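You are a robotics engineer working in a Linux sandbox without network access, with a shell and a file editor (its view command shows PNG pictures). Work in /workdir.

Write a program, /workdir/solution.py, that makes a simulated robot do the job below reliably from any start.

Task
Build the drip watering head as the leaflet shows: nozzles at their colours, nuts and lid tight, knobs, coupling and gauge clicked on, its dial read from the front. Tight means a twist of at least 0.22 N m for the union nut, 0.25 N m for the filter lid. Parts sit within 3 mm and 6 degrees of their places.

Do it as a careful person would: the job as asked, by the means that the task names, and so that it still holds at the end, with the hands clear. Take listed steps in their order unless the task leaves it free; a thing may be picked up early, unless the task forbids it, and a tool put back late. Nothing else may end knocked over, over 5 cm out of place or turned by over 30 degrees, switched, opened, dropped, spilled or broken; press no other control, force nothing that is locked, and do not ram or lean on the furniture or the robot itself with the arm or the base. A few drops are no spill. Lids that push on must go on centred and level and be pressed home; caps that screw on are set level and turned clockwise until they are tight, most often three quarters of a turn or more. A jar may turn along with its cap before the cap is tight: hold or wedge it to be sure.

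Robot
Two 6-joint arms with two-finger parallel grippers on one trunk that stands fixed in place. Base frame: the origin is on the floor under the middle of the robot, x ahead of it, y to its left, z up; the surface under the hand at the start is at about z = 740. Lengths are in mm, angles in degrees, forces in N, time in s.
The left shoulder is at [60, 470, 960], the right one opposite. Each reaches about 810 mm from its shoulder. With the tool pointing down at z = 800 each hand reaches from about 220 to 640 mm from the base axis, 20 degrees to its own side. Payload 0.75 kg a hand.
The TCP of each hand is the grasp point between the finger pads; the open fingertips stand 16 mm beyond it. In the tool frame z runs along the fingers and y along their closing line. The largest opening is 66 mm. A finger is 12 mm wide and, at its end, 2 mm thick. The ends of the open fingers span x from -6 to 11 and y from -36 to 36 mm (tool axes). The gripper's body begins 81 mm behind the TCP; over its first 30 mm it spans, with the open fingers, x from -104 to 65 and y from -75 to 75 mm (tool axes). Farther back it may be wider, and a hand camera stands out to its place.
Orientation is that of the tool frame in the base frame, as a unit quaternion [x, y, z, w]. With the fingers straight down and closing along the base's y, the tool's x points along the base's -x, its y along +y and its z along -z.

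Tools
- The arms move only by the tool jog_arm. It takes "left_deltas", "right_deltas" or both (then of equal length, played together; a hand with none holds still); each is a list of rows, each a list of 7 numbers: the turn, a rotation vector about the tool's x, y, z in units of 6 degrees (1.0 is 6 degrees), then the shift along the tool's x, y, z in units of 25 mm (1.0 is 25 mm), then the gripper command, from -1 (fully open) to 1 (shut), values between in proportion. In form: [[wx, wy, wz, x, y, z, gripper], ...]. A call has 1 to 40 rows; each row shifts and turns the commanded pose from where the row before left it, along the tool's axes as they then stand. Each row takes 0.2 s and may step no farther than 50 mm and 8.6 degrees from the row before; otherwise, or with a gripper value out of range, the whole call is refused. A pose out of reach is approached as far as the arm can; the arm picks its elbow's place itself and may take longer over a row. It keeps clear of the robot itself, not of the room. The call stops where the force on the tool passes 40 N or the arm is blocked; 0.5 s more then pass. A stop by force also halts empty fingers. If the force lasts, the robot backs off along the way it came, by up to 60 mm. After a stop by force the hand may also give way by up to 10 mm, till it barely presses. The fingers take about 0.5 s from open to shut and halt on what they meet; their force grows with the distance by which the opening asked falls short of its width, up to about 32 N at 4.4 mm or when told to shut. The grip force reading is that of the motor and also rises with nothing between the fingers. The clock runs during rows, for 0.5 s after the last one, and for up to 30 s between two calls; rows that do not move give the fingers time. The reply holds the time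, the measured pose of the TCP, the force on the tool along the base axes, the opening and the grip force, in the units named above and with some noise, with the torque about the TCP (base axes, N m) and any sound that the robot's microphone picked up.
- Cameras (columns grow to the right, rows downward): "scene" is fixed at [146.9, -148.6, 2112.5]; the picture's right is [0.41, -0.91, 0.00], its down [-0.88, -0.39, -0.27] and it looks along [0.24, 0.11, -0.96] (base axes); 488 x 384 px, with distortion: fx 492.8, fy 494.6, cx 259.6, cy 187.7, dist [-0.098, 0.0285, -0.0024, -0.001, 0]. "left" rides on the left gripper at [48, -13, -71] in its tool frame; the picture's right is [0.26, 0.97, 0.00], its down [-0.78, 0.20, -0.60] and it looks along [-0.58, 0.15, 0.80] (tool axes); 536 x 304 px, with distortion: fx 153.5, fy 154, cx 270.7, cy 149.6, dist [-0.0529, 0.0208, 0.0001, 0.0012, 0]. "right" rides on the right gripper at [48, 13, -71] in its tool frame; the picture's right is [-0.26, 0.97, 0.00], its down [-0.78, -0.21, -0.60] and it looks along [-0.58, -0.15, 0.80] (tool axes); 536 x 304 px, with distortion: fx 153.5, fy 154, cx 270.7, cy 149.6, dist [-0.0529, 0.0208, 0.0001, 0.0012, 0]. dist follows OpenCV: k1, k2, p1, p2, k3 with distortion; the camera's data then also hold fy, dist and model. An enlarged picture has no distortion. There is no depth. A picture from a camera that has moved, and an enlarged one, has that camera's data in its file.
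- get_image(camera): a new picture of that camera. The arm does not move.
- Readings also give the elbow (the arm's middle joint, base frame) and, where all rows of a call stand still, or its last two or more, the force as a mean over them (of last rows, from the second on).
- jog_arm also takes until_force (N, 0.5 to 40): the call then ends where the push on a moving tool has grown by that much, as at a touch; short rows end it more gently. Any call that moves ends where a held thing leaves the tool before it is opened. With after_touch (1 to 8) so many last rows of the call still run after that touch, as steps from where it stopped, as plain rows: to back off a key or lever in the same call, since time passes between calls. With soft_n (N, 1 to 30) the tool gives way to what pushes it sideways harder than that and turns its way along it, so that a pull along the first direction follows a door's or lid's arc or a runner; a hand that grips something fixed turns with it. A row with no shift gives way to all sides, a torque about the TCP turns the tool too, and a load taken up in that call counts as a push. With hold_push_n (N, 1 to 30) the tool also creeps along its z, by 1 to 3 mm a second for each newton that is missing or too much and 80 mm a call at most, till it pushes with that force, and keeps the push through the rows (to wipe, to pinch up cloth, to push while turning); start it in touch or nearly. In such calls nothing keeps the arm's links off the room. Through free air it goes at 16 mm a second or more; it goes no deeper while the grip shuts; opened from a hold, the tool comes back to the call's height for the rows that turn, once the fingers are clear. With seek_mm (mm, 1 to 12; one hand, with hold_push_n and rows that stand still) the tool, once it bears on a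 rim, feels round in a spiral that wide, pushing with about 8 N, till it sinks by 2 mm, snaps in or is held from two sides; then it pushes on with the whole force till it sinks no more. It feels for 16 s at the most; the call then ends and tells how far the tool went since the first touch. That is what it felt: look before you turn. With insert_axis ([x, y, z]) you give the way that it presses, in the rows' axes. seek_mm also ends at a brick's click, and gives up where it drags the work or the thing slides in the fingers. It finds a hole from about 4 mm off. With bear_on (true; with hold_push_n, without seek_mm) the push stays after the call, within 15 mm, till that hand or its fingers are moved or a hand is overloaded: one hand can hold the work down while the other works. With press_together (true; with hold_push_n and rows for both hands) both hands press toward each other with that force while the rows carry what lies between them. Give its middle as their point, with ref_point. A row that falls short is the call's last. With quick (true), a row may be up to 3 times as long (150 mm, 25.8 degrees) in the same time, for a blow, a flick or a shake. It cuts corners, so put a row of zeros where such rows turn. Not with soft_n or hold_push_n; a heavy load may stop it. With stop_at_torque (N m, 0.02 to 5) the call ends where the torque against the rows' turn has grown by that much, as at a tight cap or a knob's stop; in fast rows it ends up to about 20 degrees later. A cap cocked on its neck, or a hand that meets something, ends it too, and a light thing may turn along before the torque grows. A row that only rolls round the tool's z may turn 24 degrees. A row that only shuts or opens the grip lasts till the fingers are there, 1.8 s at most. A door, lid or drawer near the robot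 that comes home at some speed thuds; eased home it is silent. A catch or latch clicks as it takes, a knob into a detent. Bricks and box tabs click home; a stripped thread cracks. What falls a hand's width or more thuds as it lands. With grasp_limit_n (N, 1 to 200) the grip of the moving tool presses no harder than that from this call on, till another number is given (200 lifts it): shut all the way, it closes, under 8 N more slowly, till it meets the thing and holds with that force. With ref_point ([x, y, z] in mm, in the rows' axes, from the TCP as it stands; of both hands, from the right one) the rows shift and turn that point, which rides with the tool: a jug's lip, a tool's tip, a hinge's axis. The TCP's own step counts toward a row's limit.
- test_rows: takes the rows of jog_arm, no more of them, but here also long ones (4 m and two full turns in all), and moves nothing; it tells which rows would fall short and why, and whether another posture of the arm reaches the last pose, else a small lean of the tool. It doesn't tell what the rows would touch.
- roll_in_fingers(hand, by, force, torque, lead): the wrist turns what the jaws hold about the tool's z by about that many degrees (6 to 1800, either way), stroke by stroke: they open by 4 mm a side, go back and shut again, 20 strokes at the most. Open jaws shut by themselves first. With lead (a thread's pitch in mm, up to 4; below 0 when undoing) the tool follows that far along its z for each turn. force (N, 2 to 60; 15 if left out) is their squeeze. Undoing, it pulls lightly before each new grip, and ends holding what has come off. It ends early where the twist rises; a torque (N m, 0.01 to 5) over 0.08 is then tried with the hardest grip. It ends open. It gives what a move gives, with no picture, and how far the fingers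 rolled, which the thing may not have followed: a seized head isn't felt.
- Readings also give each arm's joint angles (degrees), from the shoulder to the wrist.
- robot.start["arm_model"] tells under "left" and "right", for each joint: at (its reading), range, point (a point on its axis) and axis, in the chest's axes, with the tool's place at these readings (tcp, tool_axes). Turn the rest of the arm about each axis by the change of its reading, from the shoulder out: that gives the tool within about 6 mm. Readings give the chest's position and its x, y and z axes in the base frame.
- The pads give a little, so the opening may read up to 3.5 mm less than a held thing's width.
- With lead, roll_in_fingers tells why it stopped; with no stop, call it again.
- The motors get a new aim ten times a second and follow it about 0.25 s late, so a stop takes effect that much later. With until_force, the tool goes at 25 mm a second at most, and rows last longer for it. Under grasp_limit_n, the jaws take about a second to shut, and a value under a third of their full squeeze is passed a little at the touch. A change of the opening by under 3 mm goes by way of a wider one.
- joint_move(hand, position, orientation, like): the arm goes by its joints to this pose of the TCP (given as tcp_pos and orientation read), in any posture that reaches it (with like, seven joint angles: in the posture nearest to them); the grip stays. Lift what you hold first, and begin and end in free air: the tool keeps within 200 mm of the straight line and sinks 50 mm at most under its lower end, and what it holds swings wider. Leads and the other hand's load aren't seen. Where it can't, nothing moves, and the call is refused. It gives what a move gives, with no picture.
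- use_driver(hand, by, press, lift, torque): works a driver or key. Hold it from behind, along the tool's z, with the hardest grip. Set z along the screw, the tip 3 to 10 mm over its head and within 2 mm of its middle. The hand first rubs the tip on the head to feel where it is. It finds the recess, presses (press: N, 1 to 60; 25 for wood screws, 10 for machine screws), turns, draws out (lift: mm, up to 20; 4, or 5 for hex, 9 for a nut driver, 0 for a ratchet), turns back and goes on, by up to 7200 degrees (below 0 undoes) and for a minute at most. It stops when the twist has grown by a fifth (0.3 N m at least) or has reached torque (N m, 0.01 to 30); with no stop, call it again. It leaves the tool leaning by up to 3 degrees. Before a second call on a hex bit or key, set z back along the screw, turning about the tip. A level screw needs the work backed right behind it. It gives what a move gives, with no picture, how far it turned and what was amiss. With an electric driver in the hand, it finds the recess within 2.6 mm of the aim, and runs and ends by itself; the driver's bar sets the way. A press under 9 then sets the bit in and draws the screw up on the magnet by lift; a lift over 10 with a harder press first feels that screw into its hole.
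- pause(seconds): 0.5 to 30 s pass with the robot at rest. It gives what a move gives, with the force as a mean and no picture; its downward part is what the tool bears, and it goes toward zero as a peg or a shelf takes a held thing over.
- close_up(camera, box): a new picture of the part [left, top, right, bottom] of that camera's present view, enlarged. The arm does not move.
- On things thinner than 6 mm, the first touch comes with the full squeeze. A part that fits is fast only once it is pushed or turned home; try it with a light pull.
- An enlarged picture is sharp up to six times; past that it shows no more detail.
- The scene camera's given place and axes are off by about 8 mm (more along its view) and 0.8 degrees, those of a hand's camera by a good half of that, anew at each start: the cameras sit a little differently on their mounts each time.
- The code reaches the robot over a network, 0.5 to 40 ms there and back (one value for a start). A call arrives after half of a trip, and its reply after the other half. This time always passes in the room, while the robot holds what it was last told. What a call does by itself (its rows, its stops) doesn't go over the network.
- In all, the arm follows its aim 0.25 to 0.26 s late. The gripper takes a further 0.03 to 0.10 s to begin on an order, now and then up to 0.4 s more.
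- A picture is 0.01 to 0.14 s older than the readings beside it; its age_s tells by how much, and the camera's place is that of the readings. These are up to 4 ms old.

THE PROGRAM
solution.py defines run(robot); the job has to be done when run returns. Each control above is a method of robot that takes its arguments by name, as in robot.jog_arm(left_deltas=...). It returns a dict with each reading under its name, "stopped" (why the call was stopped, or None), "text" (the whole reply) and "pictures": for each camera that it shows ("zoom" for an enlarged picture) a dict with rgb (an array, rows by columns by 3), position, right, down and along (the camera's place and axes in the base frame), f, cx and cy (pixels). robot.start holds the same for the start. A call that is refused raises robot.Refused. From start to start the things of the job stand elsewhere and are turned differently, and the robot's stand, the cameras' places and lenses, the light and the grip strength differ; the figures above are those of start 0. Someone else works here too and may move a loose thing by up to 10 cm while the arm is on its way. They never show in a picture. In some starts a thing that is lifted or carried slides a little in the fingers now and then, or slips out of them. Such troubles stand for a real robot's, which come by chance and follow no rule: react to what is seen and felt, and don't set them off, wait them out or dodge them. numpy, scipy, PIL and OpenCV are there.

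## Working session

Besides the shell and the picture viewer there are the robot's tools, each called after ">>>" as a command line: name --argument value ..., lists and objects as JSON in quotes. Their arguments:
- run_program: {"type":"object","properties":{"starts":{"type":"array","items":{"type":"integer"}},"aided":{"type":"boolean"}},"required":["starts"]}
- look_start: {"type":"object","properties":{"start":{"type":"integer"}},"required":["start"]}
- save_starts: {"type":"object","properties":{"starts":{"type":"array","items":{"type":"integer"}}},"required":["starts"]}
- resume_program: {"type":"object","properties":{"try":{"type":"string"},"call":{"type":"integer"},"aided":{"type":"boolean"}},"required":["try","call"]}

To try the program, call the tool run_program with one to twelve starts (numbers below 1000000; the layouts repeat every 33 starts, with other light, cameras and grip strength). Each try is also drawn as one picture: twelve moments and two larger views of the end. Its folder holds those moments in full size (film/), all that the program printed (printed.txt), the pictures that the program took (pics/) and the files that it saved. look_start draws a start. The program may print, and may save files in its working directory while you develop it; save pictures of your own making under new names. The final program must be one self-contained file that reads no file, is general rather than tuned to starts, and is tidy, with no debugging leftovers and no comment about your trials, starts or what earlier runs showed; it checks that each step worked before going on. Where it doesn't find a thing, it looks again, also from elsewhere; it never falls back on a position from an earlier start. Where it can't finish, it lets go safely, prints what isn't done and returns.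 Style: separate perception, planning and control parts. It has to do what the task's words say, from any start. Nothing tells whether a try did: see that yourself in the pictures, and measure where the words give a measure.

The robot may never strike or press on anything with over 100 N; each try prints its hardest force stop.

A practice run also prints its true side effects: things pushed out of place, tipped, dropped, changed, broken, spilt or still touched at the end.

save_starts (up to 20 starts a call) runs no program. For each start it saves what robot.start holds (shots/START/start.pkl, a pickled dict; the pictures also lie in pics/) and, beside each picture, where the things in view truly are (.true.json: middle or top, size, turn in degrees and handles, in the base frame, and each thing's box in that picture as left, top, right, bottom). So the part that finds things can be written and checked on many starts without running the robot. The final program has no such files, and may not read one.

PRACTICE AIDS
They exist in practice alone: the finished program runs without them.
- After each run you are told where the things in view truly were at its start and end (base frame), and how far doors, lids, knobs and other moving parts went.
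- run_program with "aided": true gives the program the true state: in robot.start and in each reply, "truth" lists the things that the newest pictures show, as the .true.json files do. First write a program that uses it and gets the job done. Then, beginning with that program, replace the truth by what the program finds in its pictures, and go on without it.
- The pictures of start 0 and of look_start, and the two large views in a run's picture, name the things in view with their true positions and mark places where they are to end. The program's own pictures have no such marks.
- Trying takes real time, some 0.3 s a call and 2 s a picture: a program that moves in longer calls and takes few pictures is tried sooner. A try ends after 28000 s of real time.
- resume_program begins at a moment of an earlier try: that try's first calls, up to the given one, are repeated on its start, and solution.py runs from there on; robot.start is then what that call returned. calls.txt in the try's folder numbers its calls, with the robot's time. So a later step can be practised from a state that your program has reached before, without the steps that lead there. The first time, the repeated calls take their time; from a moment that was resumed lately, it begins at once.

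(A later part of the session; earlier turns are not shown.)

```bash
cd /workdir; cat src/50_planning.py
```

```text
# ======================================================================================
# Planning
# ======================================================================================

@dataclass
class Bench:
    """What is known of the things on the table."""
    plate: Mark = None
    seats: list = field(default_factory=list)       # in the order of the leaflet
    loose: list = field(default_factory=list)       # parts that lie about
    boards: list = field(default_factory=list)      # the near and far corners of boxes that hold the boards
    last_seen: dict = field(default_factory=dict)   # where a part of each kind went missing
    back: float = 700.0                             # from here on the leaflet may lean

    @property
    def open_seats(self):
        return [seat for seat in self.seats if not seat.done]

    def place(self, seat, z=0.0):
        return carry(self.plate.pose, (seat.x, seat.y, z))

    def mounted(self, without=None):
        return [Part(seat.kind, self.plate.pose @ seat.at(seat.height))
                for seat in self.seats if seat.height is not None and seat is not without]

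    def beneath(self, seat):
        """The parts that lie open to view on the same fitting, while this one is not there yet."""
        below = [other for other in self.seats if other.done and (other.x, other.y) == (seat.x, seat.y)]
        return [] if seat.height is not None else below[-1:] if seat.kind is NUT else below

    def solids(self, without=None):
        """The cylinders that the parts fill, but for one loose part or one seat's."""
        return np.vstack([NO_SOLIDS] + [part.solids for part in self.loose + self.mounted(without) if part is not without])

    def patches(self, colour):
        """Sets of points that bound the known parts and the label of a colour."""
        labels = [carry(self.plate.pose, LABEL_CORNERS + (seat.x, 0, 0)) for seat in self.seats if seat.kind is NOZZLES.get(colour)]
        return labels + [part.hull for part in self.loose + self.mounted() if part.kind.colour == colour]

    def grounded(self, part):
        """The part's pose, raised or lowered to the table or the plate if it is seen that near to them."""
        hull = part.hull
        on_plate = (abs(carry(inverse(self.plate.pose), hull)[:, :2]) < PLATE_SIZE[:2] - 2).all(1)
        above = (hull[:, 2] - TABLE - PLATE_SIZE[2] * on_plate).min()
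        return shifted(part.pose, -above * UP) if above < 4 else part.pose

    def missing(self):
        """The kinds of the parts that are still needed and have not been seen well."""
        needed = Counter(seat.kind for seat in self.seats if seat.height is None)
        return needed - Counter(part.kind for part in self.loose if part.score > WELL_SEEN)

    def outline_boards(self):
        for kit in KITS:
            hulls = [part.hull[:, :2] for part in self.loose if part.kind in kit and part.score > WELL_SEEN]
            if hulls:
                low, high = np.vstack(hulls).min(0) - (40, 55), np.vstack(hulls).max(0) + (40, 55)
                outward = np.array([0, 300 * np.sign(low[1] + high[1])])
                self.boards.append((np.minimum(low, low + outward), np.maximum(high, high + outward)))
        self.back = max([carry(self.plate.pose, PLATE_CORNERS)[:, 0].max() + 30] + [high[0] for _, high in self.boards])

    def board_overlap(self, points):
        """How deep level points reach into the boxes of the boards."""
        return max([-1e3] + [np.minimum(points - low, high - points).min(-1).max() for low, high in self.boards])


class Room:
    """How high things stand over each spot of the table, for things grown sideways by several margins."""

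    CELL, COLUMNS, ROWS = 2.0, 550, 800

    def __init__(self, bench, without=None):
        solids = bench.solids(without)
        if bench.plate:
            solids = np.vstack([solids, PLATE.solids(bench.plate.pose)])
        lean = length(unit(solids[:, 3:6] - solids[:, :3])[:, :2])
        tops = solids[:, [2, 5]].max(1) + lean * solids[:, 6]
        self.heights = {}
        for margin in (2, 7, 16):
            leaflet = 2 * (np.arange(self.COLUMNS) * self.CELL + margin - bench.back).clip(min=0)
            heights = self.heights[margin] = np.tile(np.float32(TABLE + leaflet), (self.ROWS, 1))
            for low, high in bench.boards if margin > 2 else ():
                cv2.rectangle(heights, *self.cells([low, high]).tolist(), BOARD, -1)
            if bench.plate:
                slab = carry(bench.plate.pose, PLATE_CORNERS + margin * np.sign(PLATE_CORNERS))
                cv2.fillConvexPoly(heights, self.cells(slab), TABLE + PLATE_SIZE[2])
            heights[:, :round((STAND_FRONT + margin / 2) / self.CELL)] = STAND_TOP
            for k in tops.argsort():
                width = round(2 * (solids[k, 6] + margin) / self.CELL)
                cv2.line(heights, *self.cells([solids[k, :3], solids[k, 3:6]]).tolist(), tops[k], width)

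    def cells(self, points):
        cells = np.asarray(points)[:, :2] / self.CELL + (0.5, self.ROWS / 2 + 0.5)
        return cells.clip(0, (self.COLUMNS - 1, self.ROWS - 1)).astype(np.int32)

    def clearance(self, points, margin):
        """How far the points stay above all things."""
        columns, rows = self.cells(points).T
        return (points[:, 2] - self.heights[margin][rows, columns]).min()

    def cost(self, chain, tool, gap):
        """How awkward a pose of a hand is: infinite where it is out of reach or touches something."""
        if tool[2, 2] > -0.55 or chain.span(tool) > chain.REACH - 13:
            return np.inf
        fingers, hand = carry(tool, finger_skin(gap)), carry(tool, HAND_SKIN)
        if self.clearance(fingers, 2) < 0 or self.clearance(hand, 7) < 4:
            return np.inf
        crowding = max(0, -self.clearance(fingers, 7) - 8) + max(0, 20 - self.clearance(hand, 16))
        return reach_cost(chain, tool) + 0.12 * crowding

    def way(self, chain, start, goal, skin):
        """Postures that lift a hand, take it across over all things and lower it into the goal."""
        for level in np.arange(min(start[2, 3], goal[2, 3]), TABLE + 260, 15) if goal[2, 3] < TABLE + 260 else [0]:
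            ends = [drawn_in(chain, shifted(tool, UP * max(0, level - tool[2, 3]))) for tool in (start, goal)]
            across = np.vstack([carry(chain.forward(angles), skin) for angles in np.linspace(*ends, 16)])
            if across[:, 2].min() > BOARD + 60 and self.clearance(across, 16) > 18:
                break
        steep = [drawn_in(chain, shifted(tool, UP * np.clip(level - tool[2, 3], 0, 20))) for tool in (start, goal)]
        return [steep[0], *ends, steep[1], drawn_in(chain, goal)]


def reach_cost(chain, tool):
    """How awkward a pose is for an arm. The robot keeps clear of its stand by its readings, so these count too."""
    angles, span = chain.backward(tool), chain.span(tool)
    if angles is None or angles[4] < 14:
        return np.inf
    if tool[0, 3] < STAND_FRONT + 150:
        x, _, z = carry(chain.forward(angles - chain.errors), HAND_SKIN).T
        if ((x < STAND_FRONT + 5) & (z < STAND_TOP + 5)).any():
            return np.inf
    lean = angle_between(tool[:3, 2], -UP)
    excesses = ((span - 555) / 15, (300 - span) / 40, angles[1] + 9 - chain.limits[1, 1],
                25 - angles[4], (abs(angles[5]) - 150) / 6)
    return (np.maximum(excesses, 0) ** 2).sum() + (lean / 22) ** 2 + (angles[3] / 45) ** 2 + (angles[5] / 140) ** 2


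def drawn_in(chain, tool):
    """The posture for a pose, or for the nearest one toward the shoulder that is within reach."""
    inward = unit((chain.shoulder - tool[:3, 3]) * (1, 1, 0))
    for way, tilt in itertools.product(range(0, 120, 6), (0, 4, -4)):
        angles = chain.backward(moved(tool, np.r_[way * inward, tilt * np.cross(UP, inward)]))
        if angles is not None:
            return angles
    raise Trouble(f"no posture near {tool[:3, 3].round()}")


def innermost(chain):
    """How near to the robot a hand can still turn a nut."""
    angles = drawn_in(chain, pose((250, 0, TABLE + 60), tool_turn(0)))
    return STAND_FRONT + 62 + max(0, (chain.forward(angles) - chain.forward(angles - chain.errors))[0, 3])


def parking(chain):
    side = np.sign(chain.shoulder[1])
    return pose((300, 400 * side, TABLE + 240), tool_turn(-15 * side))


def viewpoint(chain, mount, target, distance, pitch=0, turn=0):
    """A pose in which the hand's camera sees a target from a distance, clear of the fingers; None if there is none."""
    sight = unit(np.r_[-0.18 * unit(mount[:2, 3]), 1])
    for less, lean in itertools.product((1, 0.8, 0.6), range(pitch, 56, 5)):
        axes = tool_turn(heading(target - chain.shoulder) + turn, lean)
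        tool = pose(target - axes @ (mount[:3, 3] + less * distance * sight), axes)
        tool = shifted(tool, tool[:3, 2] * min(0, (TABLE + 150 - tool[2, 3]) / tool[2, 2]))
        if chain.span(tool) < chain.REACH - 14 and chain.backward(tool) is not None:
            return tool
    return None


# --- Taking a part from one place to another ------------------------------------------

YAWS = np.arange(0, 360, 15)


@dataclass
class Transfer:
    cost: float = np.inf
    hand: str = None
    hold: np.ndarray = None     # the part's pose in the tool's frame
    twist: np.ndarray = None    # how the part's frame is turned first to suit the hand
    target: np.ndarray = None   # the pose into which it is put
    gap: float = None           # how far the fingers are opened to take it


def cheapest(transfers):
    return min(transfers, key=lambda transfer: transfer.cost, default=Transfer())


def by_wall(hold):
    return abs(hold[1, 3]) > GASKET_WALL / 2


def opening(kind, hold, play=18):
    return 9 if by_wall(hold) else min(66, kind.grip_width + play)


def holds(kind, pitches, cramped=False):
    """Poses that a part may have in the hand. The gasket is taken by its wall, which keeps it round, if there is room."""
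    for pitch, side in itertools.product(pitches, (-1, 1) if kind is GASKET and not cramped else (0,)):
        axes = tool_turn(0, pitch)
        yield inverse(pose((0, side * (GASKET_WALL + 0.8), kind.grip_height + 3) - axes @ PAD, axes))


def twists(part):
    """The turns of a part's frame that leave it as it looks, and after which level jaws can close on it."""
    if abs(part.pose[2, 2]) > 0.7:
        return [flat_pose(0, 0, 0, yaw) for yaw in YAWS]
    level = flat_pose(0, 0, 0, heading(part.pose[2]))
    ends = [level] + [level @ pose(2 * part.kind.middle, rot((0, 180, 0)))] * part.kind.reversible
    return [end @ flat_pose(0, 0, 0, yaw) for end in ends for yaw in (0, 180)]


def wall_costs(chain, tools):
    """The gasket's wall is best taken where it is highest, with the jaws closing across the arm, which is exact that way."""
    outward = unit((tools[:, :3, 3] - chain.shoulder) * (1, 1, 0))
    return 0.5 * (tools[:, 2, 3].max() - tools[:, 2, 3]) + 4 * (tools[:, :3, 1] * outward).sum(1) ** 2


class Planner:
    """Chooses the hand, the grip and the places for each move."""

    EASY = 12.0         # a transfer that costs less needs no stop on the way
    STOP = 6.0          # the cost of a stop on the way

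    def __init__(self, bench, chains):
        self.bench, self.chains = bench, chains

    def transfer(self, room, part, targets, pitches, matched=False, farthest=np.inf):
        """The easiest way to bring a part into one of the target poses; if matched, into the one of its own turn."""
        turns, best = twists(part), Transfer()
        at = max(part.pose, self.bench.grounded(part), key=lambda at: at[2, 3])
        for cramped in (False, True):
            if best.cost < np.inf:
                break
            for (hand, chain), hold in itertools.product(self.chains.items(), holds(part.kind, pitches, cramped)):
                tools, gap = [at @ turn @ inverse(hold) for turn in turns], opening(part.kind, hold, 7 if cramped else 18)
                take = np.array([room.cost(chain, tool, gap) for tool in tools]) + 8 * cramped
                if by_wall(hold):
                    take += wall_costs(chain, np.array(tools))
                if take.min() < best.cost:
                    put = np.array([room.cost(chain, tool, opening(part.kind, hold) - 8) for tool in targets @ inverse(hold)])
                    put += (max(0, length((targets[0][:3, 3] - chain.shoulder)[:2]) - farthest) / 10) ** 2
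                    i, k = [(take + put).argmin()] * 2 if matched else (take.argmin(), put.argmin())
                    best = cheapest([best, Transfer(take[i] + put[k], hand, hold, turns[i], targets[k], gap)])
        return best

    def to_seat(self, part, seat, room=None):
        if not part.upright:
            return Transfer()
        targets = [self.bench.plate.pose @ seat.at(seat.rest + 4, yaw - part.dial) for yaw in YAWS]
        pitches = range(0, int(part.kind.steepest) + 1, 5)
        return self.transfer(room or Room(self.bench, part), part, targets, pitches, part.kind is GAUGE, part.kind.farthest)

    def free_spots(self, room, kind, near, keep_out=None):
        """Places on the bare table, far enough from all things, the handiest first."""
        spots, around = [], np.vstack([circle(kind.radius + r, TABLE + 1, 24) for r in (-8, 10, 28)])
        for spot in lattice((255, 575, 9), (-440, 440, 23), (0, 0, 1)):
            outside = keep_out is None or cv2.pointPolygonTest(keep_out, tuple(spot[:2]), True) < -70
            if outside and room.clearance(around + spot, 7) > 0:
                spots.append(spot)
        chosen = []
        reaches = np.array([[length((spot - chain.shoulder)[:2]) for chain in self.chains.values()] for spot in spots])
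        for unease in (abs(reaches[:, 0] - 400), abs(reaches[:, 1] - 400), reaches.max(1) / 2) if spots else ():
            unease = unease + 0.15 * length(np.array(spots)[:, :2] - near[:2])
            chosen += [k for k in unease.argsort()[:2] if k not in chosen]
        return [spots[k] for k in chosen]

    def raisable(self, room, part):
        """Whether a part that lies can be taken so that the same grip sets it upright."""
        return any(room.cost(chain, part.pose @ turn @ inverse(hold), opening(part.kind, hold)) < self.EASY
                   for chain in self.chains.values() for hold in holds(part.kind, (-40, 45, 50)) for turn in twists(part))

    def to_table(self, part, seat=None, keep_out=None):
        """The easiest way to set a part on the table, as upright as can be, and then handy for its seat.

        A squat part that is let go at a slant falls upright by itself.
        """
        room, kind = Room(self.bench, part), part.kind
        pitches = range(0, 51, 5) if part.upright else range(-180, 180, 5)
        spots = self.free_spots(room, kind, part.centre, keep_out)
        for lean in (0, 30, 90, 180) if kind.radius > 0.75 * kind.height else (0, 90):
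            turns = [rot(UP * yaw) @ rot((0, way, 0)) for yaw in YAWS for way in {lean, -lean}]
            transfers = []
            for x, y, _ in spots:
                targets = [kind.resting(x, y, TABLE, turn) for turn in turns]
                targets = [target for target in targets if lean != 90 or self.raisable(room, Part(kind, target))]
                transfer = self.transfer(room, part, targets, pitches) if targets else Transfer()
                if transfer.cost < np.inf and seat and not lean:
                    staged = Part(kind, transfer.target, dial=part.dial - heading(transfer.twist[:, 0]))
                    transfer.cost += min(self.to_seat(staged, seat, room).cost, 40)
                transfers.append(transfer)
            if cheapest(transfers).cost < np.inf or part.pose[2, 2] > 0.99:
                break
        return cheapest(transfers)

    def next_move(self, part, seat):
        """A transfer that brings a part nearer to its seat, and whether it ends there."""
        direct = self.to_seat(part, seat)
        if direct.cost > self.EASY:
            staged = self.to_table(part, seat)
            if staged.cost + self.STOP < direct.cost:
                return staged, False
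        if direct.cost == np.inf:
            raise Trouble(f"no way to take the {part.kind.name} at {part.centre.round()}")
        return direct, True

    def to_rest(self, hand, load, near):
        """Where a part that is in the hand already is best set down: upright, if the hold allows it."""
        room, chain, kind = Room(self.bench), self.chains[hand], load.kind
        spots = self.free_spots(room, kind, near)
        upright, as_held = [rot(UP * yaw) for yaw in YAWS], [tool_turn(yaw, 10) @ load.pose[:3, :3] for yaw in YAWS]
        for turns, drop in itertools.product((upright, as_held), (0, 4, 10)):
            targets = [kind.resting(x, y, TABLE + drop, turn) for x, y, _ in spots for turn in turns]
            best = cheapest(Transfer(room.cost(chain, target @ inverse(load.pose), opening(kind, load.pose) - 8),
                                     target=target) for target in targets)
            if best.cost < np.inf:
                return best.target
        raise Trouble(f"no place to put the {kind.name} down")

    def screwing(self, place):
        """The hand that turns a nut or a lid."""
        return min(self.chains, key=lambda hand: length((place - self.chains[hand].shoulder)[:2]))

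    def pressing(self, seat):
        """The hand, and its pose on the plate, that presses a part home from above; for the gasket, one that straddles it."""
        room, (gap, top), plate = Room(self.bench, seat), PRESSED[seat.kind], self.bench.plate.pose
        place, presses = self.bench.place(seat, seat.home + top), []
        clear, steepest = UP * max(0, seat.rim + 4 - seat.home - top), 20 if seat.kind in RINGS else 40
        for (hand, chain), pitch, turn in itertools.product(self.chains.items(), range(0, steepest + 1, 5), range(-90, 91, 15)):
            tool, askew = pose(place, tool_turn(heading(place - chain.shoulder) + turn, pitch)) @ pose(-FINGERTIP), 0
            if seat.kind is GASKET:
                along = tool[:3, 1] @ plate[:3, :3] @ seat.low_side
                tool, askew = tool @ pose((0, 4 * np.sign(along), 0)), 1 - along ** 2
            cost = room.cost(chain, shifted(tool, clear), gap) + max(0, chain.span(tool) - 530) / 15 + 40 * askew
            presses.append(Transfer(cost, hand, target=tool))
        if cheapest(presses).cost == np.inf:
            raise Trouble(f"no way to press the {seat.kind.name} home")
        return cheapest(presses).hand, inverse(plate) @ cheapest(presses).target

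    # --- Bringing the plate within reach ----------------------------------------------

    def plate_cost(self, plate, limits):
        """How awkward the work that is left would be with the plate in a pose, and whether it could be done."""
        corners = carry(plate, PLATE_CORNERS)[:, :2]
        border = np.linspace(corners, np.roll(corners, 1, 0), 12).reshape(-1, 2)
        cost = 0.4 * max(0, TABLE_FRONT + 8 - corners[:, 0].min()) + 0.3 * max(0, self.bench.board_overlap(border))
        feasible = True
        for seat in self.bench.open_seats:
            place = carry(plate, (seat.x, seat.y, 0))
            reaches = {hand: length((place - chain.shoulder)[:2]) for hand, chain in self.chains.items()}
            sides = [np.sign(part.centre[1]) for part in self.bench.loose if part.kind is seat.kind]
            pitch = max(0, reaches["left" if sum(sides) > 0 else "right"] - 560) / 3.4
            cost += min((pitch / 22) ** 2 + 0.5 * max(0, pitch - seat.kind.steepest), 5)
            if seat.fastening == "screw":
                hand = self.screwing(place)
                cost += (max(0, reaches[hand] - 555) / 10) ** 2 + (max(0, limits[hand] + 5 - place[0]) / 6) ** 2
                feasible &= reaches[hand] < 579 and place[0] > limits[hand] - 5
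        return cost, feasible

    def plate_goal(self):
        """The shift that brings the plate where it is best worked on, or None if it stands well enough."""
        plate, limits = self.bench.plate.pose, {hand: innermost(chain) for hand, chain in self.chains.items()}
        shifts = lattice((270, 450, 19), (-120, 120, 25), (TABLE, TABLE, 1)) - plate[:3, 3]
        costs = np.array([self.plate_cost(shifted(plate, shift), limits)[0] for shift in shifts]) + 0.01 * length(shifts)
        cost, feasible = self.plate_cost(plate, limits)
        best = shifts[costs.argmin()]
        return None if (feasible and cost < costs.min() + 5) or length(best) < 8 else best

    def swept(self, shift):
        """The level outline of the plate's way."""
        corners = carry(self.bench.plate.pose, PLATE_CORNERS)
        return cv2.convexHull(np.vstack([corners, corners + shift, corners + shift * (1, 0, 0)])[:, :2].astype(np.float32))

    def next_stroke(self, shift):
        """The first part of a shift of the plate: it is drawn out between the boards before it goes sideways."""
        corners = carry(self.bench.plate.pose, PLATE_CORNERS)[:, :2]
        border = np.linspace(corners, np.roll(corners, 1, 0), 24).reshape(-1, 2)
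        overlaps = [self.bench.board_overlap(border + share * shift[:2]) for share in np.linspace(0, 1, 12)]
        if max(overlaps) > max(overlaps[0], overlaps[-1], 0) + 4 and abs(shift[0]) > 15:
            shift = shift * (1, 0, 0)
        return shift / np.ceil(length(shift) / 150)

    def pulling_grips(self, shift):
        """For each hand a pose and an opening at one of the plate's posts, from which both can shift it."""
        room, plate, options = Room(self.bench), self.bench.plate.pose, {hand: [] for hand in HANDS}
        for (hand, chain), (x, y, radius) in itertools.product(self.chains.items(), PLATE_POSTS):
            grips, gap = [], 2 * radius + 15
            heights = (26, 0), (33, 0.7), (41, 4 if y == OUTLET_ROW else 40)        # the other posts are short
            for (z, shallow), pitch, turn in itertools.product(heights, (5, 15, 25, 35, 42), range(-45, 46, 15)):
                post = carry(plate, (x, y, z))
                axes = tool_turn(heading(post - chain.shoulder) + turn, pitch)
                tool = pose(post - axes @ FINGERTIP, axes)
                cost = room.cost(chain, tool, gap)
                if cost < np.inf:
                    cost += 0.5 * reach_cost(chain, shifted(tool, shift)) + shallow - 0.7 * (pitch / 22) ** 2
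                    grips.append((cost, tool, gap))
            options[hand] += sorted(grips, key=lambda grip: grip[0])[:12]
        pairs = [(a[0] + b[0] + 2 * self.pull_softness((a[1], b[1]), shift), a, b)
                 for a, b in itertools.product(*options.values()) if length((a[1] - b[1])[:3, 3]) > 100]
        for cost, *grips in sorted(pairs, key=lambda pair: pair[0]):
            left, right = (carry(tool, np.vstack([HAND_SKIN, finger_skin(gap)[::5]])) for _, tool, gap in grips)
            if cost < np.inf and cdist(left, right).min() > 28:
                return {hand: grip[1:] for hand, grip in zip(HANDS, grips)}
        raise Trouble("the hands cannot both get hold of the plate")

    def pull_softness(self, tools, shift):
        """The mm per N by which two arms give when they pull the plate: each is stiff only toward its shoulder."""
        stiffness = np.zeros((3, 3))
        for tool, chain in zip(tools, self.chains.values()):
            lever, out = (carry(tool, FINGERTIP) - self.bench.plate.pose[:3, 3])[:2], unit((tool[:3, 3] - chain.shoulder)[:2])
            wrench = np.vstack([np.eye(2), (-lever[1], lever[0])])
            stiffness += wrench @ (np.eye(2) / 11 + np.outer(out, out) / 1.7) @ wrench.T
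        pull = np.r_[unit(shift[:2]), 0]
        return pull @ np.linalg.solve(stiffness, pull)
```

```bash
cd /workdir; cat src/60_control.py; cat build.sh; cat dev/trace.py
```

```text
# ======================================================================================
# Control
# ======================================================================================

class Stopped(Trouble):
    """The robot ended a move by itself."""


class Arm:
    """Moves one hand to true poses, allowing for the give and the friction of its joints."""

    SCATTER = np.array([0.08, 0.15, 0.15, 0.12, 0.12, 0.15])    # degrees by which a small step may miss
    REVERSAL = np.array([0.4, 4.0, 1.5, 0.4, 0.4, 0.4])         # how much worse it is where it turns back
    STIFFNESS = np.array([0.75, 4.6, 4.0, 0.18, 0.65, 0.18])    # N m per degree

    def __init__(self, body, hand):
        self.body, self.hand, self.chain = body, hand, body.calibration.arms[hand]
        self.lens = body.robot.start["pictures"][hand]
        self.grip, self.load, self.load_gap = -1.0, None, 0.0      # the load is a part in the tool's frame
        self.gains = np.ones(3)         # the white balance of its camera
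        self.read(body.robot.start)
        self.forget_command(adrift=False)

    def read(self, reply):
        """Takes the readings; the pose is told more finely than the joint angles, so both are used."""
        angles = np.array(reply[self.hand + "_joint angles"])[Kinematics.JOINTS]
        tool, jacobian = self.chain.jacobian(angles)
        noise = np.array([0.1] * 3 + [0.06] * 3)
        jacobian, miss = jacobian / noise[:, None], twist_between(tool, read_pose(reply, self.hand)) / noise
        self.angles = angles + np.linalg.solve(jacobian.T @ jacobian + np.eye(6) / 0.04 ** 2, jacobian.T @ miss)
        self.gap, self.force = reply[self.hand + "_finger_gap"], length(reply[self.hand + "_wrist_force"])

    def forget_command(self, adrift=True):
        """After a stop the command is only known to lie near the readings."""
        self.command, self.lead, self.way, self.adrift = self.angles.copy(), np.zeros(6), np.zeros(6), adrift

    @property
    def true_angles(self):
        return self.angles + self.body.calibration.joint_errors(self.hand, self.angles)

    @property
    def tool(self):
        return self.chain.forward(self.true_angles)

    @property
    def camera(self):
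        return self.tool @ self.body.calibration.mount(self.hand)

    @property
    def held(self):
        return self.load.carried(self.tool)

    @property
    def holding(self):
        return self.load is not None and self.gap > max(self.load_gap - 6, 0.4 * self.load_gap)

    def trail(self, angles, way):
        """How far the joints stay behind their command when they have last moved that way."""
        load = self.chain.weight_torques(angles)[1]
        friction = np.array([0.13, 0.17 + 0.08 * load, 0.28, 0.11, 0.18, 0.1])
        return way * friction + (0, 0.55 - 0.13 * load, 0, 0, 0, 0)

    def rows_to(self, command):
        """One row, or as many as it takes, to a command for the joints."""
        step = inverse(self.chain.forward(self.command)) @ self.chain.forward(command)
        turn = rotvec(step[:3, :3])
        if length(turn) > 8.4 or length(step[:3, 3]) > 49:
            return self.rows_to((self.command + command) / 2) + self.rows_to(command)
        self.command = command
        return [[*(turn / 6), *(step[:3, 3] / 25), self.grip]]

    def still(self, count):
        return [[0.0] * 6 + [self.grip]] * count

    def rows_through(self, postures, give=0):
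        """Rows that take the joints through true angles."""
        rows, last = [], self.angles
        for true in postures:
            angles = self.body.calibration.read_angles(self.hand, true)
            self.way = np.where(abs(angles - last) > 0.015, np.sign(angles - last), self.way)
            rows += self.rows_to(angles + self.lead + self.trail(angles, self.way) + give)
            last = angles
        return rows

    def posture(self, goal):
        angles = self.chain.backward(goal)
        if angles is None:
            raise Trouble(f"the {self.hand} hand cannot reach {goal[:3, 3].round()}")
        return angles

    def way_through(self, corners, pace):
        """Postures through the given ones, about `pace` mm apart, with a soft start and end."""
        corners = np.array([self.true_angles, *corners])
        tools = [self.chain.forward(angles) for angles in corners]
        steps = [max(length(twist_between(a, b)[:3]) / pace, 1e-6) for a, b in zip(tools, tools[1:])]
        marks = np.r_[0, np.cumsum(np.maximum(steps, np.abs(np.diff(corners, axis=0)).max(1) / 7))]
        count = int(marks[-1]) + 1 + 2 * (marks[-1] > 0.3)
        speeds = np.minimum(np.minimum(np.arange(count) + 1.5, count - np.arange(count) - 0.3), 3)
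        if speeds.max() * marks[-1] > 1.15 * speeds.sum():
            speeds = np.insert(speeds, count // 2, speeds.max())
        stops = np.cumsum(speeds) / speeds.sum() * marks[-1]
        return np.column_stack([np.interp(stops, marks, joint) for joint in corners.T])

    def straight(self, goals):
        """Postures on straight lines through the goals."""
        corners, postures = [self.tool, *goals], []
        for a, b in zip(corners, corners[1:]):
            twist = twist_between(a, b)
            count = int(max(length(twist[:3]) / 15, length(twist[3:]) / 5)) + 1
            postures += [self.posture(moved(a, twist * k / count)) for k in range(1, count + 1)]
        return postures

    def relax(self):
        """Rows that take the strain off the shoulder and the elbow, which would otherwise creep on."""
        way = self.way * (1, 0, 0, 1, 1, 1)
        command = self.command + self.trail(self.angles, way) - self.trail(self.angles, self.way)
        self.way = way
        return self.still(1) + self.rows_to(command)

    def learn_lead(self, share):
        """Beyond its trail, a joint that has just moved shows the lead that it needs, or after a stop where its command is."""
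        excess = self.command - self.angles - self.trail(self.angles, self.way) - self.lead
        if self.adrift:
            self.command, self.adrift = self.command - excess, False
        else:
            self.lead += share * excess

    def move(self, *goals, pace=30.0, rest=True):
        self.body.move({self: self.straight(goals)}, pace, rest)

    def nudge(self, goal, point, slack):
        """One small step of those joints that help to bring a point of the tool to its place in the goal.

        `slack` is the twist by which it may miss. Returns False where no step is worth making.
        """
        tool, jacobian = self.chain.jacobian(self.true_angles, point)
        jacobian = jacobian / np.array(slack)[:, None]
        miss = twist_between(tool @ pose(point), goal @ pose(point)) / slack
        risk = ((jacobian * self.SCATTER) ** 2).sum(0)
        best, step = miss @ miss - 1, None
        for use in itertools.product((0, 1), repeat=6):
            part = jacobian * use
            trial = np.linalg.solve(part.T @ part + np.eye(6) * 1e-3, part.T @ miss)
            cost = length(miss - part @ trial) ** 2 + risk @ (use * np.where(trial * self.way > 0, 0.3, self.REVERSAL))
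            if cost < best:
                best, step = cost, trial
        if step is None:
            return False
        way = np.where(step != 0, np.sign(step), self.way)
        command = self.command + step + self.trail(self.angles, way) - self.trail(self.angles, self.way)
        self.way = way
        rows = self.rows_to(command - 0.4 * step) + self.rows_to(command)
        self.body.play({self: rows + (self.relax() if step[1:3].any() else [])})
        self.learn_lead(0.4)
        return True

    def settle(self, goal, point=FINGERTIP, slack=(0.2, 0.2, 0.5, 0.5, 0.5, 1.0), tries=10):
        """Brings the tool to a pose near by; gives the twist that is left."""
        for _ in range(tries):
            if not self.nudge(goal, point, slack):
                break
        return twist_between(self.tool @ pose(point), goal @ pose(point))

    def creep(self, goal, push=0.0, point=FINGERTIP):
        """One slow move to a pose near by, where it may meet something; `push` is a further force downward."""
        step = self.posture(goal) - self.true_angles
        worthwhile = abs(step) > self.SCATTER
        self.way = self.way * worthwhile
        postures = self.way_through([self.true_angles + step * worthwhile], 4)
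        self.body.play({self: self.rows_through(postures, self.give_for(-push * UP, point))})

    def sink(self, goal, point=FINGERTIP):
        """Lowers the tool into a pose without passing it, and presses little if something is in the way."""
        aim = 2.5
        for _ in range(4):
            above = carry(self.tool, point)[2] - carry(goal, point)[2]
            if above < 0.5:
                break
            aim = aim if above > aim + 3 else max(min(0, aim - 0.7 * above), -1.5)
            self.creep(shifted(goal, UP * aim))

    def ease(self, push=0.0):
        """Rows that take all strain off the arm where it stands, but for a push downward."""
        self.way = np.zeros(6)
        command = self.angles + self.lead + self.trail(self.angles, self.way) + self.give_for(-push * UP, FINGERTIP)
        return self.rows_to((self.command + command) / 2) + self.rows_to(command)

    @property
    def rolled(self):
        """The last joint's angle, counted clockwise as seen from above."""
        return self.chain.sense * self.angles[5]

    @property
    def roll_lag(self):
        return self.chain.sense * self.command[5] - self.rolled

    def roll(self, by, step, **options):
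        """Turns the last joint on; tells whether it went all the way."""
        count = max(1, int(np.ceil(abs(by) / step)))
        self.command = self.command + np.eye(6)[5] * self.chain.sense * by
        rows = [[0, 0, by / count / 6, 0, 0, 0, self.grip]] * count
        stopped = self.body.call("jog_arm", **{self.hand + "_deltas": rows}, **options)["stopped"]
        if stopped:
            self.forget_command()
        return not stopped

    def give_for(self, force, point):
        """By how much the joints must be commanded on to push with a force at a point of the tool."""
        _, jacobian = self.chain.jacobian(self.true_angles, point)
        return np.degrees(jacobian[:3]).T @ force / 1000 / self.STIFFNESS

    def open_to(self, gap, **options):
        self.grip = float(np.clip(1 - gap / 33, -1, 1))
        return self.body.play({self: self.still(1)}, **options)

    def picture(self, box):
        box = [int(round(side)) for side in box]
        return self.body.robot.close_up(camera=self.hand, box=box)["pictures"]["zoom"]

    def look(self, points, border=6):
        """An enlarged view of the hand's camera that takes in the points."""
        camera, lens = self.camera, self.lens
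        local = carry(inverse(camera), points)
        flat = (local[:, :2] / np.maximum(local[:, 2:], 1)).clip(-2, 2)
        r2, (k1, k2) = (flat ** 2).sum(1, keepdims=True).clip(max=4), lens["dist"][:2]
        pixels = flat * (1 + k1 * r2 + k2 * r2 ** 2) * lens["f"] + (lens["cx"], lens["cy"])
        size = np.array(lens["rgb"].shape[1::-1])
        low, high = (pixels.min(0) - border).clip(0, size), (pixels.max(0) + border).clip(0, size)
        half = size / 2 * np.clip(((high - low) / size).max(), 1 / 6, 1)
        middle = ((low + high) / 2).clip(half, size - half)
        return View(self.picture([*(middle - half), *(middle + half)]), camera, self.tool, self.gap, self.gains)


class Body:
    """The robot: both arms and what is known of them."""

    def __init__(self, robot):
        self.robot, self.calibration = robot, Calibration(robot.start)
        self.arms = {hand: Arm(self, hand) for hand in HANDS}
        self.latched = False        # whether a catch was last heard to take, not to come off

    def call(self, name, **arguments):
        try:
            reply = getattr(self.robot, name)(**arguments)
        except self.robot.Refused as refusal:
            for arm in self.arms.values():
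                arm.forget_command()
            raise Trouble(f"{name} was refused: {refusal}") from refusal
        for arm in self.arms.values():
            arm.read(reply)
        sounds = " ".join(line for line in reply["text"].split("\n") if line.startswith("heard"))
        for sound in re.findall("snap|click|pop", sounds):
            self.latched = sound != "pop"
        return reply

    def play(self, rows, **options):
        """Plays rows for one arm or both; a stop is a trouble."""
        count = max(map(len, rows.values()))
        rows = {arm: some + arm.still(count - len(some)) for arm, some in rows.items()}
        for first in range(0, count, 40):
            deltas = {arm.hand + "_deltas": np.array(some[first:first + 40]).tolist() for arm, some in rows.items()}
            reply = self.call("jog_arm", **deltas, **options)
            if reply["stopped"]:
                for arm in rows:
                    arm.forget_command()
                raise Stopped(reply["stopped"])
        for arm in rows:
            if arm.load and not arm.holding:
                raise Trouble(f"the {arm.load.kind.name} slipped out of the hand")
        return reply

    def move(self, postures, pace=30.0, rest=True):
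        """Moves one arm or both at once, each through its own postures."""
        self.play({arm: arm.rows_through(arm.way_through(some, pace)) + (arm.relax() if rest else [])
                   for arm, some in postures.items()})
        for arm in postures:
            arm.learn_lead(0.8)

    def travel(self, goals, room):
        """Takes hands over all things into their poses; a hand with no goal goes out of the way first."""
        for arm in self.arms.values():
            if arm not in goals and length((arm.tool - parking(arm.chain))[:3, 3]) > 40:
                self.move({arm: self.way(arm, parking(arm.chain), room)})
        self.move({arm: self.way(arm, goal, room) for arm, goal in goals.items()},
                  pace=22 if any(arm.load for arm in goals) else 32)

    @staticmethod
    def way(arm, goal, room):
        skin = np.vstack([finger_skin(arm.gap)[::3], HAND_SKIN[::2]] + ([arm.load.hull] if arm.load else []))
        return room.way(arm.chain, arm.tool, goal, skin)

    def park(self, room):
        self.travel({arm: parking(arm.chain) for arm in self.arms.values()}, room)
#!/bin/bash
# ./build.sh -> clean solution; ./build.sh dev [files] -> traced one
cd /workdir; cat src/*.py dev/dbg.py > dev/L.py
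if [ "$1" = dev ]; then shift; cat src/*.py dev/dbg.py dev/trace.py "$@" > solution.py; else cat src/*.py > solution.py; fi
python3 -m py_compile solution.py && wc -l solution.py; python3 -m pyflakes solution.py 2>/dev/null | head

# ---------------- tracing for development runs
import functools, traceback, sys
LOG=open('log.txt','w'); VIEWS=[]; ST=dict(t=0,calls=0,job=None,t0=time.time())
def say(*a): print('%6.1f'%ST['t'],*a,file=LOG,flush=True)
def keep(v,tag,*things,**k):
    im=np.ascontiguousarray(v.rgb[:,:,::-1])
    for shape,at,others in things: draw(v,shape,at,others,im,sc=1)
    VIEWS.append(dict(pack(v,tag=tag,things=[t[1:] for t in things],**k),png=cv2.imencode('.jpg',v.rgb,[1,97])[1])); cv2.imwrite('v%03d.jpg'%len(VIEWS),label(im,'%d %s'%(len(VIEWS),tag))); return 'v%d'%len(VIEWS)
def wrapm(cls,name,before=None,after=None):
    static=isinstance(cls.__dict__[name],staticmethod); f=getattr(cls,name)
    def g(*a,**k):
        if before: before(*a,**k)
        r=f(*a,**k)
        if after: after(r,*a,**k)
        return r
    setattr(cls,name,staticmethod(g) if static else g)
def wrapf(name,after):
    f=globals()[name]
    def g(*a,**k):
        r=f(*a,**k); after(r,*a,**k); return r
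    globals()[name]=g
def _called(r,s,name,**k):
    ST['t']=r['time_s']; ST['calls']+=1; ST['last']=r; h=[l for l in r['text'].split('\n') if l.startswith('heard')]
    if h or r['stopped']: say('   !',name,r['stopped'] or '',h)
wrapm(Body,'call',after=_called)
wrapm(Arm,'picture',before=lambda *a:ST.update(calls=ST['calls']+1))
def tilt(X): return angle_between(X[:3,2],UP)
wrapf('fit_resting',lambda f,v,p,reach,o:say('  part',p.kind.name,'%.2f'%f.score,'at',f.pose[:3,3].round(1),'tilt %.0f'%tilt(f.pose),'d',(f.pose-p.pose)[:3,3].round(1),keep(v,'%s %.2f'%(p.kind.name,f.score),(p.kind.shape,f.pose,o),kind=p.kind.name,start=p.pose)))
wrapf('fit_held',lambda f,v,l,sure:say('  held %.2f'%f.score,f.points,'change',twist_between(l.pose,inverse(v.tool)@f.pose).round(1),'gap',v.gap,keep(v,'held %.2f'%f.score,(l.kind.shape,f.pose,NO_SOLIDS),kind=l.kind.name,start=l.pose)))
wrapf('read_dial',lambda r,v,at:say('  dial %.0f q %.2f'%r))
wrapf('find_mount',lambda r,*a:say('mount %.2f'%r[1],r[0][:3,3]))
wrapf('find_plate',lambda f,v,o:say('find_plate %.2f'%f.score,f.points,f.pose[:3,3].round(),keep(v,'find %.2f'%f.score,(PLATE,f.pose,o))))
wrapf('find_parts',lambda r,v,k,i:say('find_parts',['%s %.2f %s%s'%(p.kind.name.split()[-1],p.score,p.centre.round().astype(int),'' if p.upright else 'L') for p in r],keep(v,'parts',*[(p.kind.shape,p.pose,NO_SOLIDS) for p in r])))
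wrapf('fit_plate',lambda f,v,g,reach,o:ST.update(pf=(f,v,g,o)))
wrapm(Clutter,'candidates',after=lambda r,s:say('  fallen?',s.kind.name,[x[:3,3].round().astype(int).tolist() for x in r],keep(s.view,'fallen?',*[(s.kind.shape,x,s.solids) for x in r[:2]])))
wrapm(Clutter,'confirm',after=lambda r,s,c,o:say('  FALLEN %.2f'%r.score,r.points,carry(r.pose,s.kind.middle).round(),'tilt %.0f'%tilt(r.pose),keep(o.view,'fallen %.2f'%r.score,(s.kind.shape,r.pose,s.solids),kind=s.kind.name)))
wrapm(Lookout,'take_plate',before=lambda s,arm,v,f,fresh:say('  plate %.2f'%f.score,f.points,'d',twist_between(s.bench.plate.pose,f.pose).round(1),'fresh'*bool(fresh),keep(v,'plate %.2f'%f.score,(PLATE,f.pose,s.obstacles(arm)))))
def desc(t): return '%s pitch %d cost %.1f to %s'%(t.hand,round(np.degrees(np.arctan2(inverse(t.hold)[0,2],-inverse(t.hold)[2,2]))),t.cost,t.target[:3,3].round())
wrapm(Hands,'approach',before=lambda s,p,t:say(' approach',p.kind.name,p.centre.round(),desc(t)))
wrapm(Hands,'put_down',before=lambda s,*a:say(' put_down'))
wrapm(Hands,'insert',before=lambda s,arm,seat,t:say(' insert',seat.x))
wrapm(Hands,'screw',before=lambda s,seat:say(' screw'),after=lambda r,s,seat:say(' turned %.0f'%seat.turned,seat.fast))
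for _n in ('press','level'): wrapm(Hands,_n,before=lambda s,seat:(say(' PRESS',seat.low_side),ST.update(press=(s.bench,seat),steps=[])),after=lambda r,s,seat:(say(' pressed',seat.fast,' '.join(ST['steps'])),ST.update(press=None)))
wrapm(Lookout,'sight_plate',after=lambda r,s,arm,v:say('gains',arm.hand,arm.gains,r))
wrapm(Body,'travel',after=lambda r,s,goals,room:[say('  travel off',a.hand,twist_between(g,a.tool).round(1),a.lead.round(1)) for a,g in goals.items() if length((g-a.tool)[:3,3])>9])
wrapm(Hands,'drag',before=lambda s,sh:say(' drag',sh,s.bench.plate),after=lambda r,s,sh:say(' dragged',s.bench.plate))
wrapm(Body,'move',after=lambda r,s,p,*a,**k:len(p)==2 and k.get('rest') is False and say('   pull',[(x.tool[:3,3].round(),x.gap,ST['last'][x.hand+'_wrist_force']) for x in p]))
def _low(s,arm,seat,base): ST.update(base=base,steps=[])
def _lowered(r,s,arm,seat,base): say('  lower',r,' '.join(ST['steps']),*(['end',(inverse(base)@arm.held.pose)[:3,3].round(1),'tilt %.1f'%tilt(arm.held.pose)] if seat.kind in RINGS else [])); ST['base']=None
wrapm(Hands,'lower',_low,_lowered)
def _creep(r,s,goal,push=0,point=None):
    if ST.get('press'): b,seat=ST['press']; d=carry(inverse(b.plate.pose)@s.tool,FINGERTIP)-(seat.x,seat.y,0); ST['steps'].append('%.1f(%.1f,%.1f)F%d/%d'%(d[2],d[0],d[1],push,s.force))
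    if ST.get('base') is not None and s.load: d=(inverse(ST['base'])@s.held.pose)[:3,3]; ST['steps'].append('%.1f(%.1f,%.1f)%s'%(d[2],d[0],d[1],'F%d/%d'%(push,s.force) if push else ''))
wrapm(Arm,'creep',after=_creep)
wrapm(Arm,'sink',after=lambda r,s,goal,point=FINGERTIP:say('  sunk',twist_between(goal@pose(point),s.tool@pose(point)).round(1)))
wrapm(Arm,'settle',after=lambda r,*a,**k:length(r[:2])>.7 and say('  settle',r.round(1)))
wrapm(Arm,'roll',after=lambda r,s,by,step,**k:by>0 and say('   roll %.0f → %.1f lag %.2f Tz %.2f gap %.1f'%(by,s.rolled,s.roll_lag,ST['last'][s.hand+'_torque'][2],s.gap)))
wrapm(Arm,'open_to',after=lambda r,s,gap,**k:gap==0 and say('  closed',s.gap,r[s.hand+'_grasp_force']))
def _seated(r,v,seat,P,f):
    at=P@seat.at(seat.height); o=np.vstack([PLATE.solids(P)])
    say('  SEATED',*map(bool,r),'%.2f'%f.score,f.points,twist_between(at,f.pose)[:5].round(1),np.round([share_of(v,'red',carry(P@seat.at(seat.rim),circle(q,0,24))) for q in (6.5,12.3)],2) if seat.kind is SEAL else '',keep(v,'seated %.2f'%f.score,(seat.kind.shape,f.pose,o),kind=seat.kind.name,plate=P,seat=(seat.x,seat.y),start=at))
wrapf('judge_seat',_seated)
def truth(job,names=None):
    r=job.body.robot.get_image(camera='scene'); ST['calls']+=1
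    return [(t['name'],t['centre'],t['yaw'],t['tilt']) for t in r.get('truth',[]) if names is None or t['name'] in names]
def _fill(job,seat):
    say('=====',seat.kind.name,seat.x,'call',ST['calls'],'real %.0f'%(time.time()-ST['t0']))
    robot=job.body.robot; job.body.robot=None
    try: open('state%d.pkl'%ST['calls'],'wb').write(freeze(job))
    finally: job.body.robot=robot
import io
NAMED={id(v):('kind',i) for i,v in enumerate(KINDS)}; 
def freeze(job):
    class P(pickle.Pickler):
        def persistent_id(s,o): return NAMED.get(id(o)) or (('class',o.__name__) if isinstance(o,type) and globals().get(o.__name__) is o and o.__module__==Job.__module__ else None)
    f=io.BytesIO(); P(f,2).dump(job); return f.getvalue()
def thaw(path):
    class U(pickle.Unpickler):
        def persistent_load(s,k): return KINDS[k[1]] if k[0]=='kind' else globals()[k[1]]
    return U(open(path,'rb')).load()
wrapm(Job,'fill',before=_fill)
wrapm(Job,'get_ready',after=lambda r,j:say('READY',j.bench.plate,j.lookout.label_colours(),len(j.bench.loose),['%s %.2f %s'%(p.kind.name.split()[-1],p.score,p.centre.round().astype(int)) for p in j.bench.loose],j.bench.boards))
def _rec(job):
    say('RECOVER','call',ST['calls'],' '.join(ST['steps']) if ST.get('base') is not None else ''); ST['base']=ST['press']=None
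    for arm in job.body.arms.values():
        if arm.tool[2,3]<900: say('  ',arm.hand,arm.tool[:3,3].round(),arm.gap,keep(arm.look(around(carry(arm.tool,FINGERTIP),60,30,10)),'trouble'))
wrapm(Job,'recover',before=_rec)
_print=print
def print(*a,**k):
    if 'file' not in k:
        say('PRINT',*a)
        if len(a)>1 and isinstance(a[1],Exception) and not isinstance(a[1],Trouble): say('BUG',traceback.format_exc())
        if a and a[0]=='Trouble:' and 'plate' in str(a[1]) and 'pf' in ST: f,v,g,o=ST['pf']; say(keep(v,'lastplate %.2f'%f.score,(PLATE,f.pose,o),start=g))
    _print(*a,**k)
_run=run; RESUME=None
def run(robot):
    try:
        if RESUME:
            job=thaw(RESUME); job.body.robot=robot; job.build(); job.attempt(3,job.finish)
        else: _run(robot)
    except BaseException: say(traceback.format_exc()); raise
    finally: say('END calls',ST['calls'],'real %.0f'%(time.time()-ST['t0'])); pickle.dump(VIEWS,open('views.pkl','wb'))
```

```bash
cd /workdir; rm -rf src_042; cp -r src src_042; ./build.sh dev; df -h . | tail -1; du -sh runs
```

```text
2659 solution.py
/dev/vda        252G   11G   71G  14% /
9.2G	runs
```

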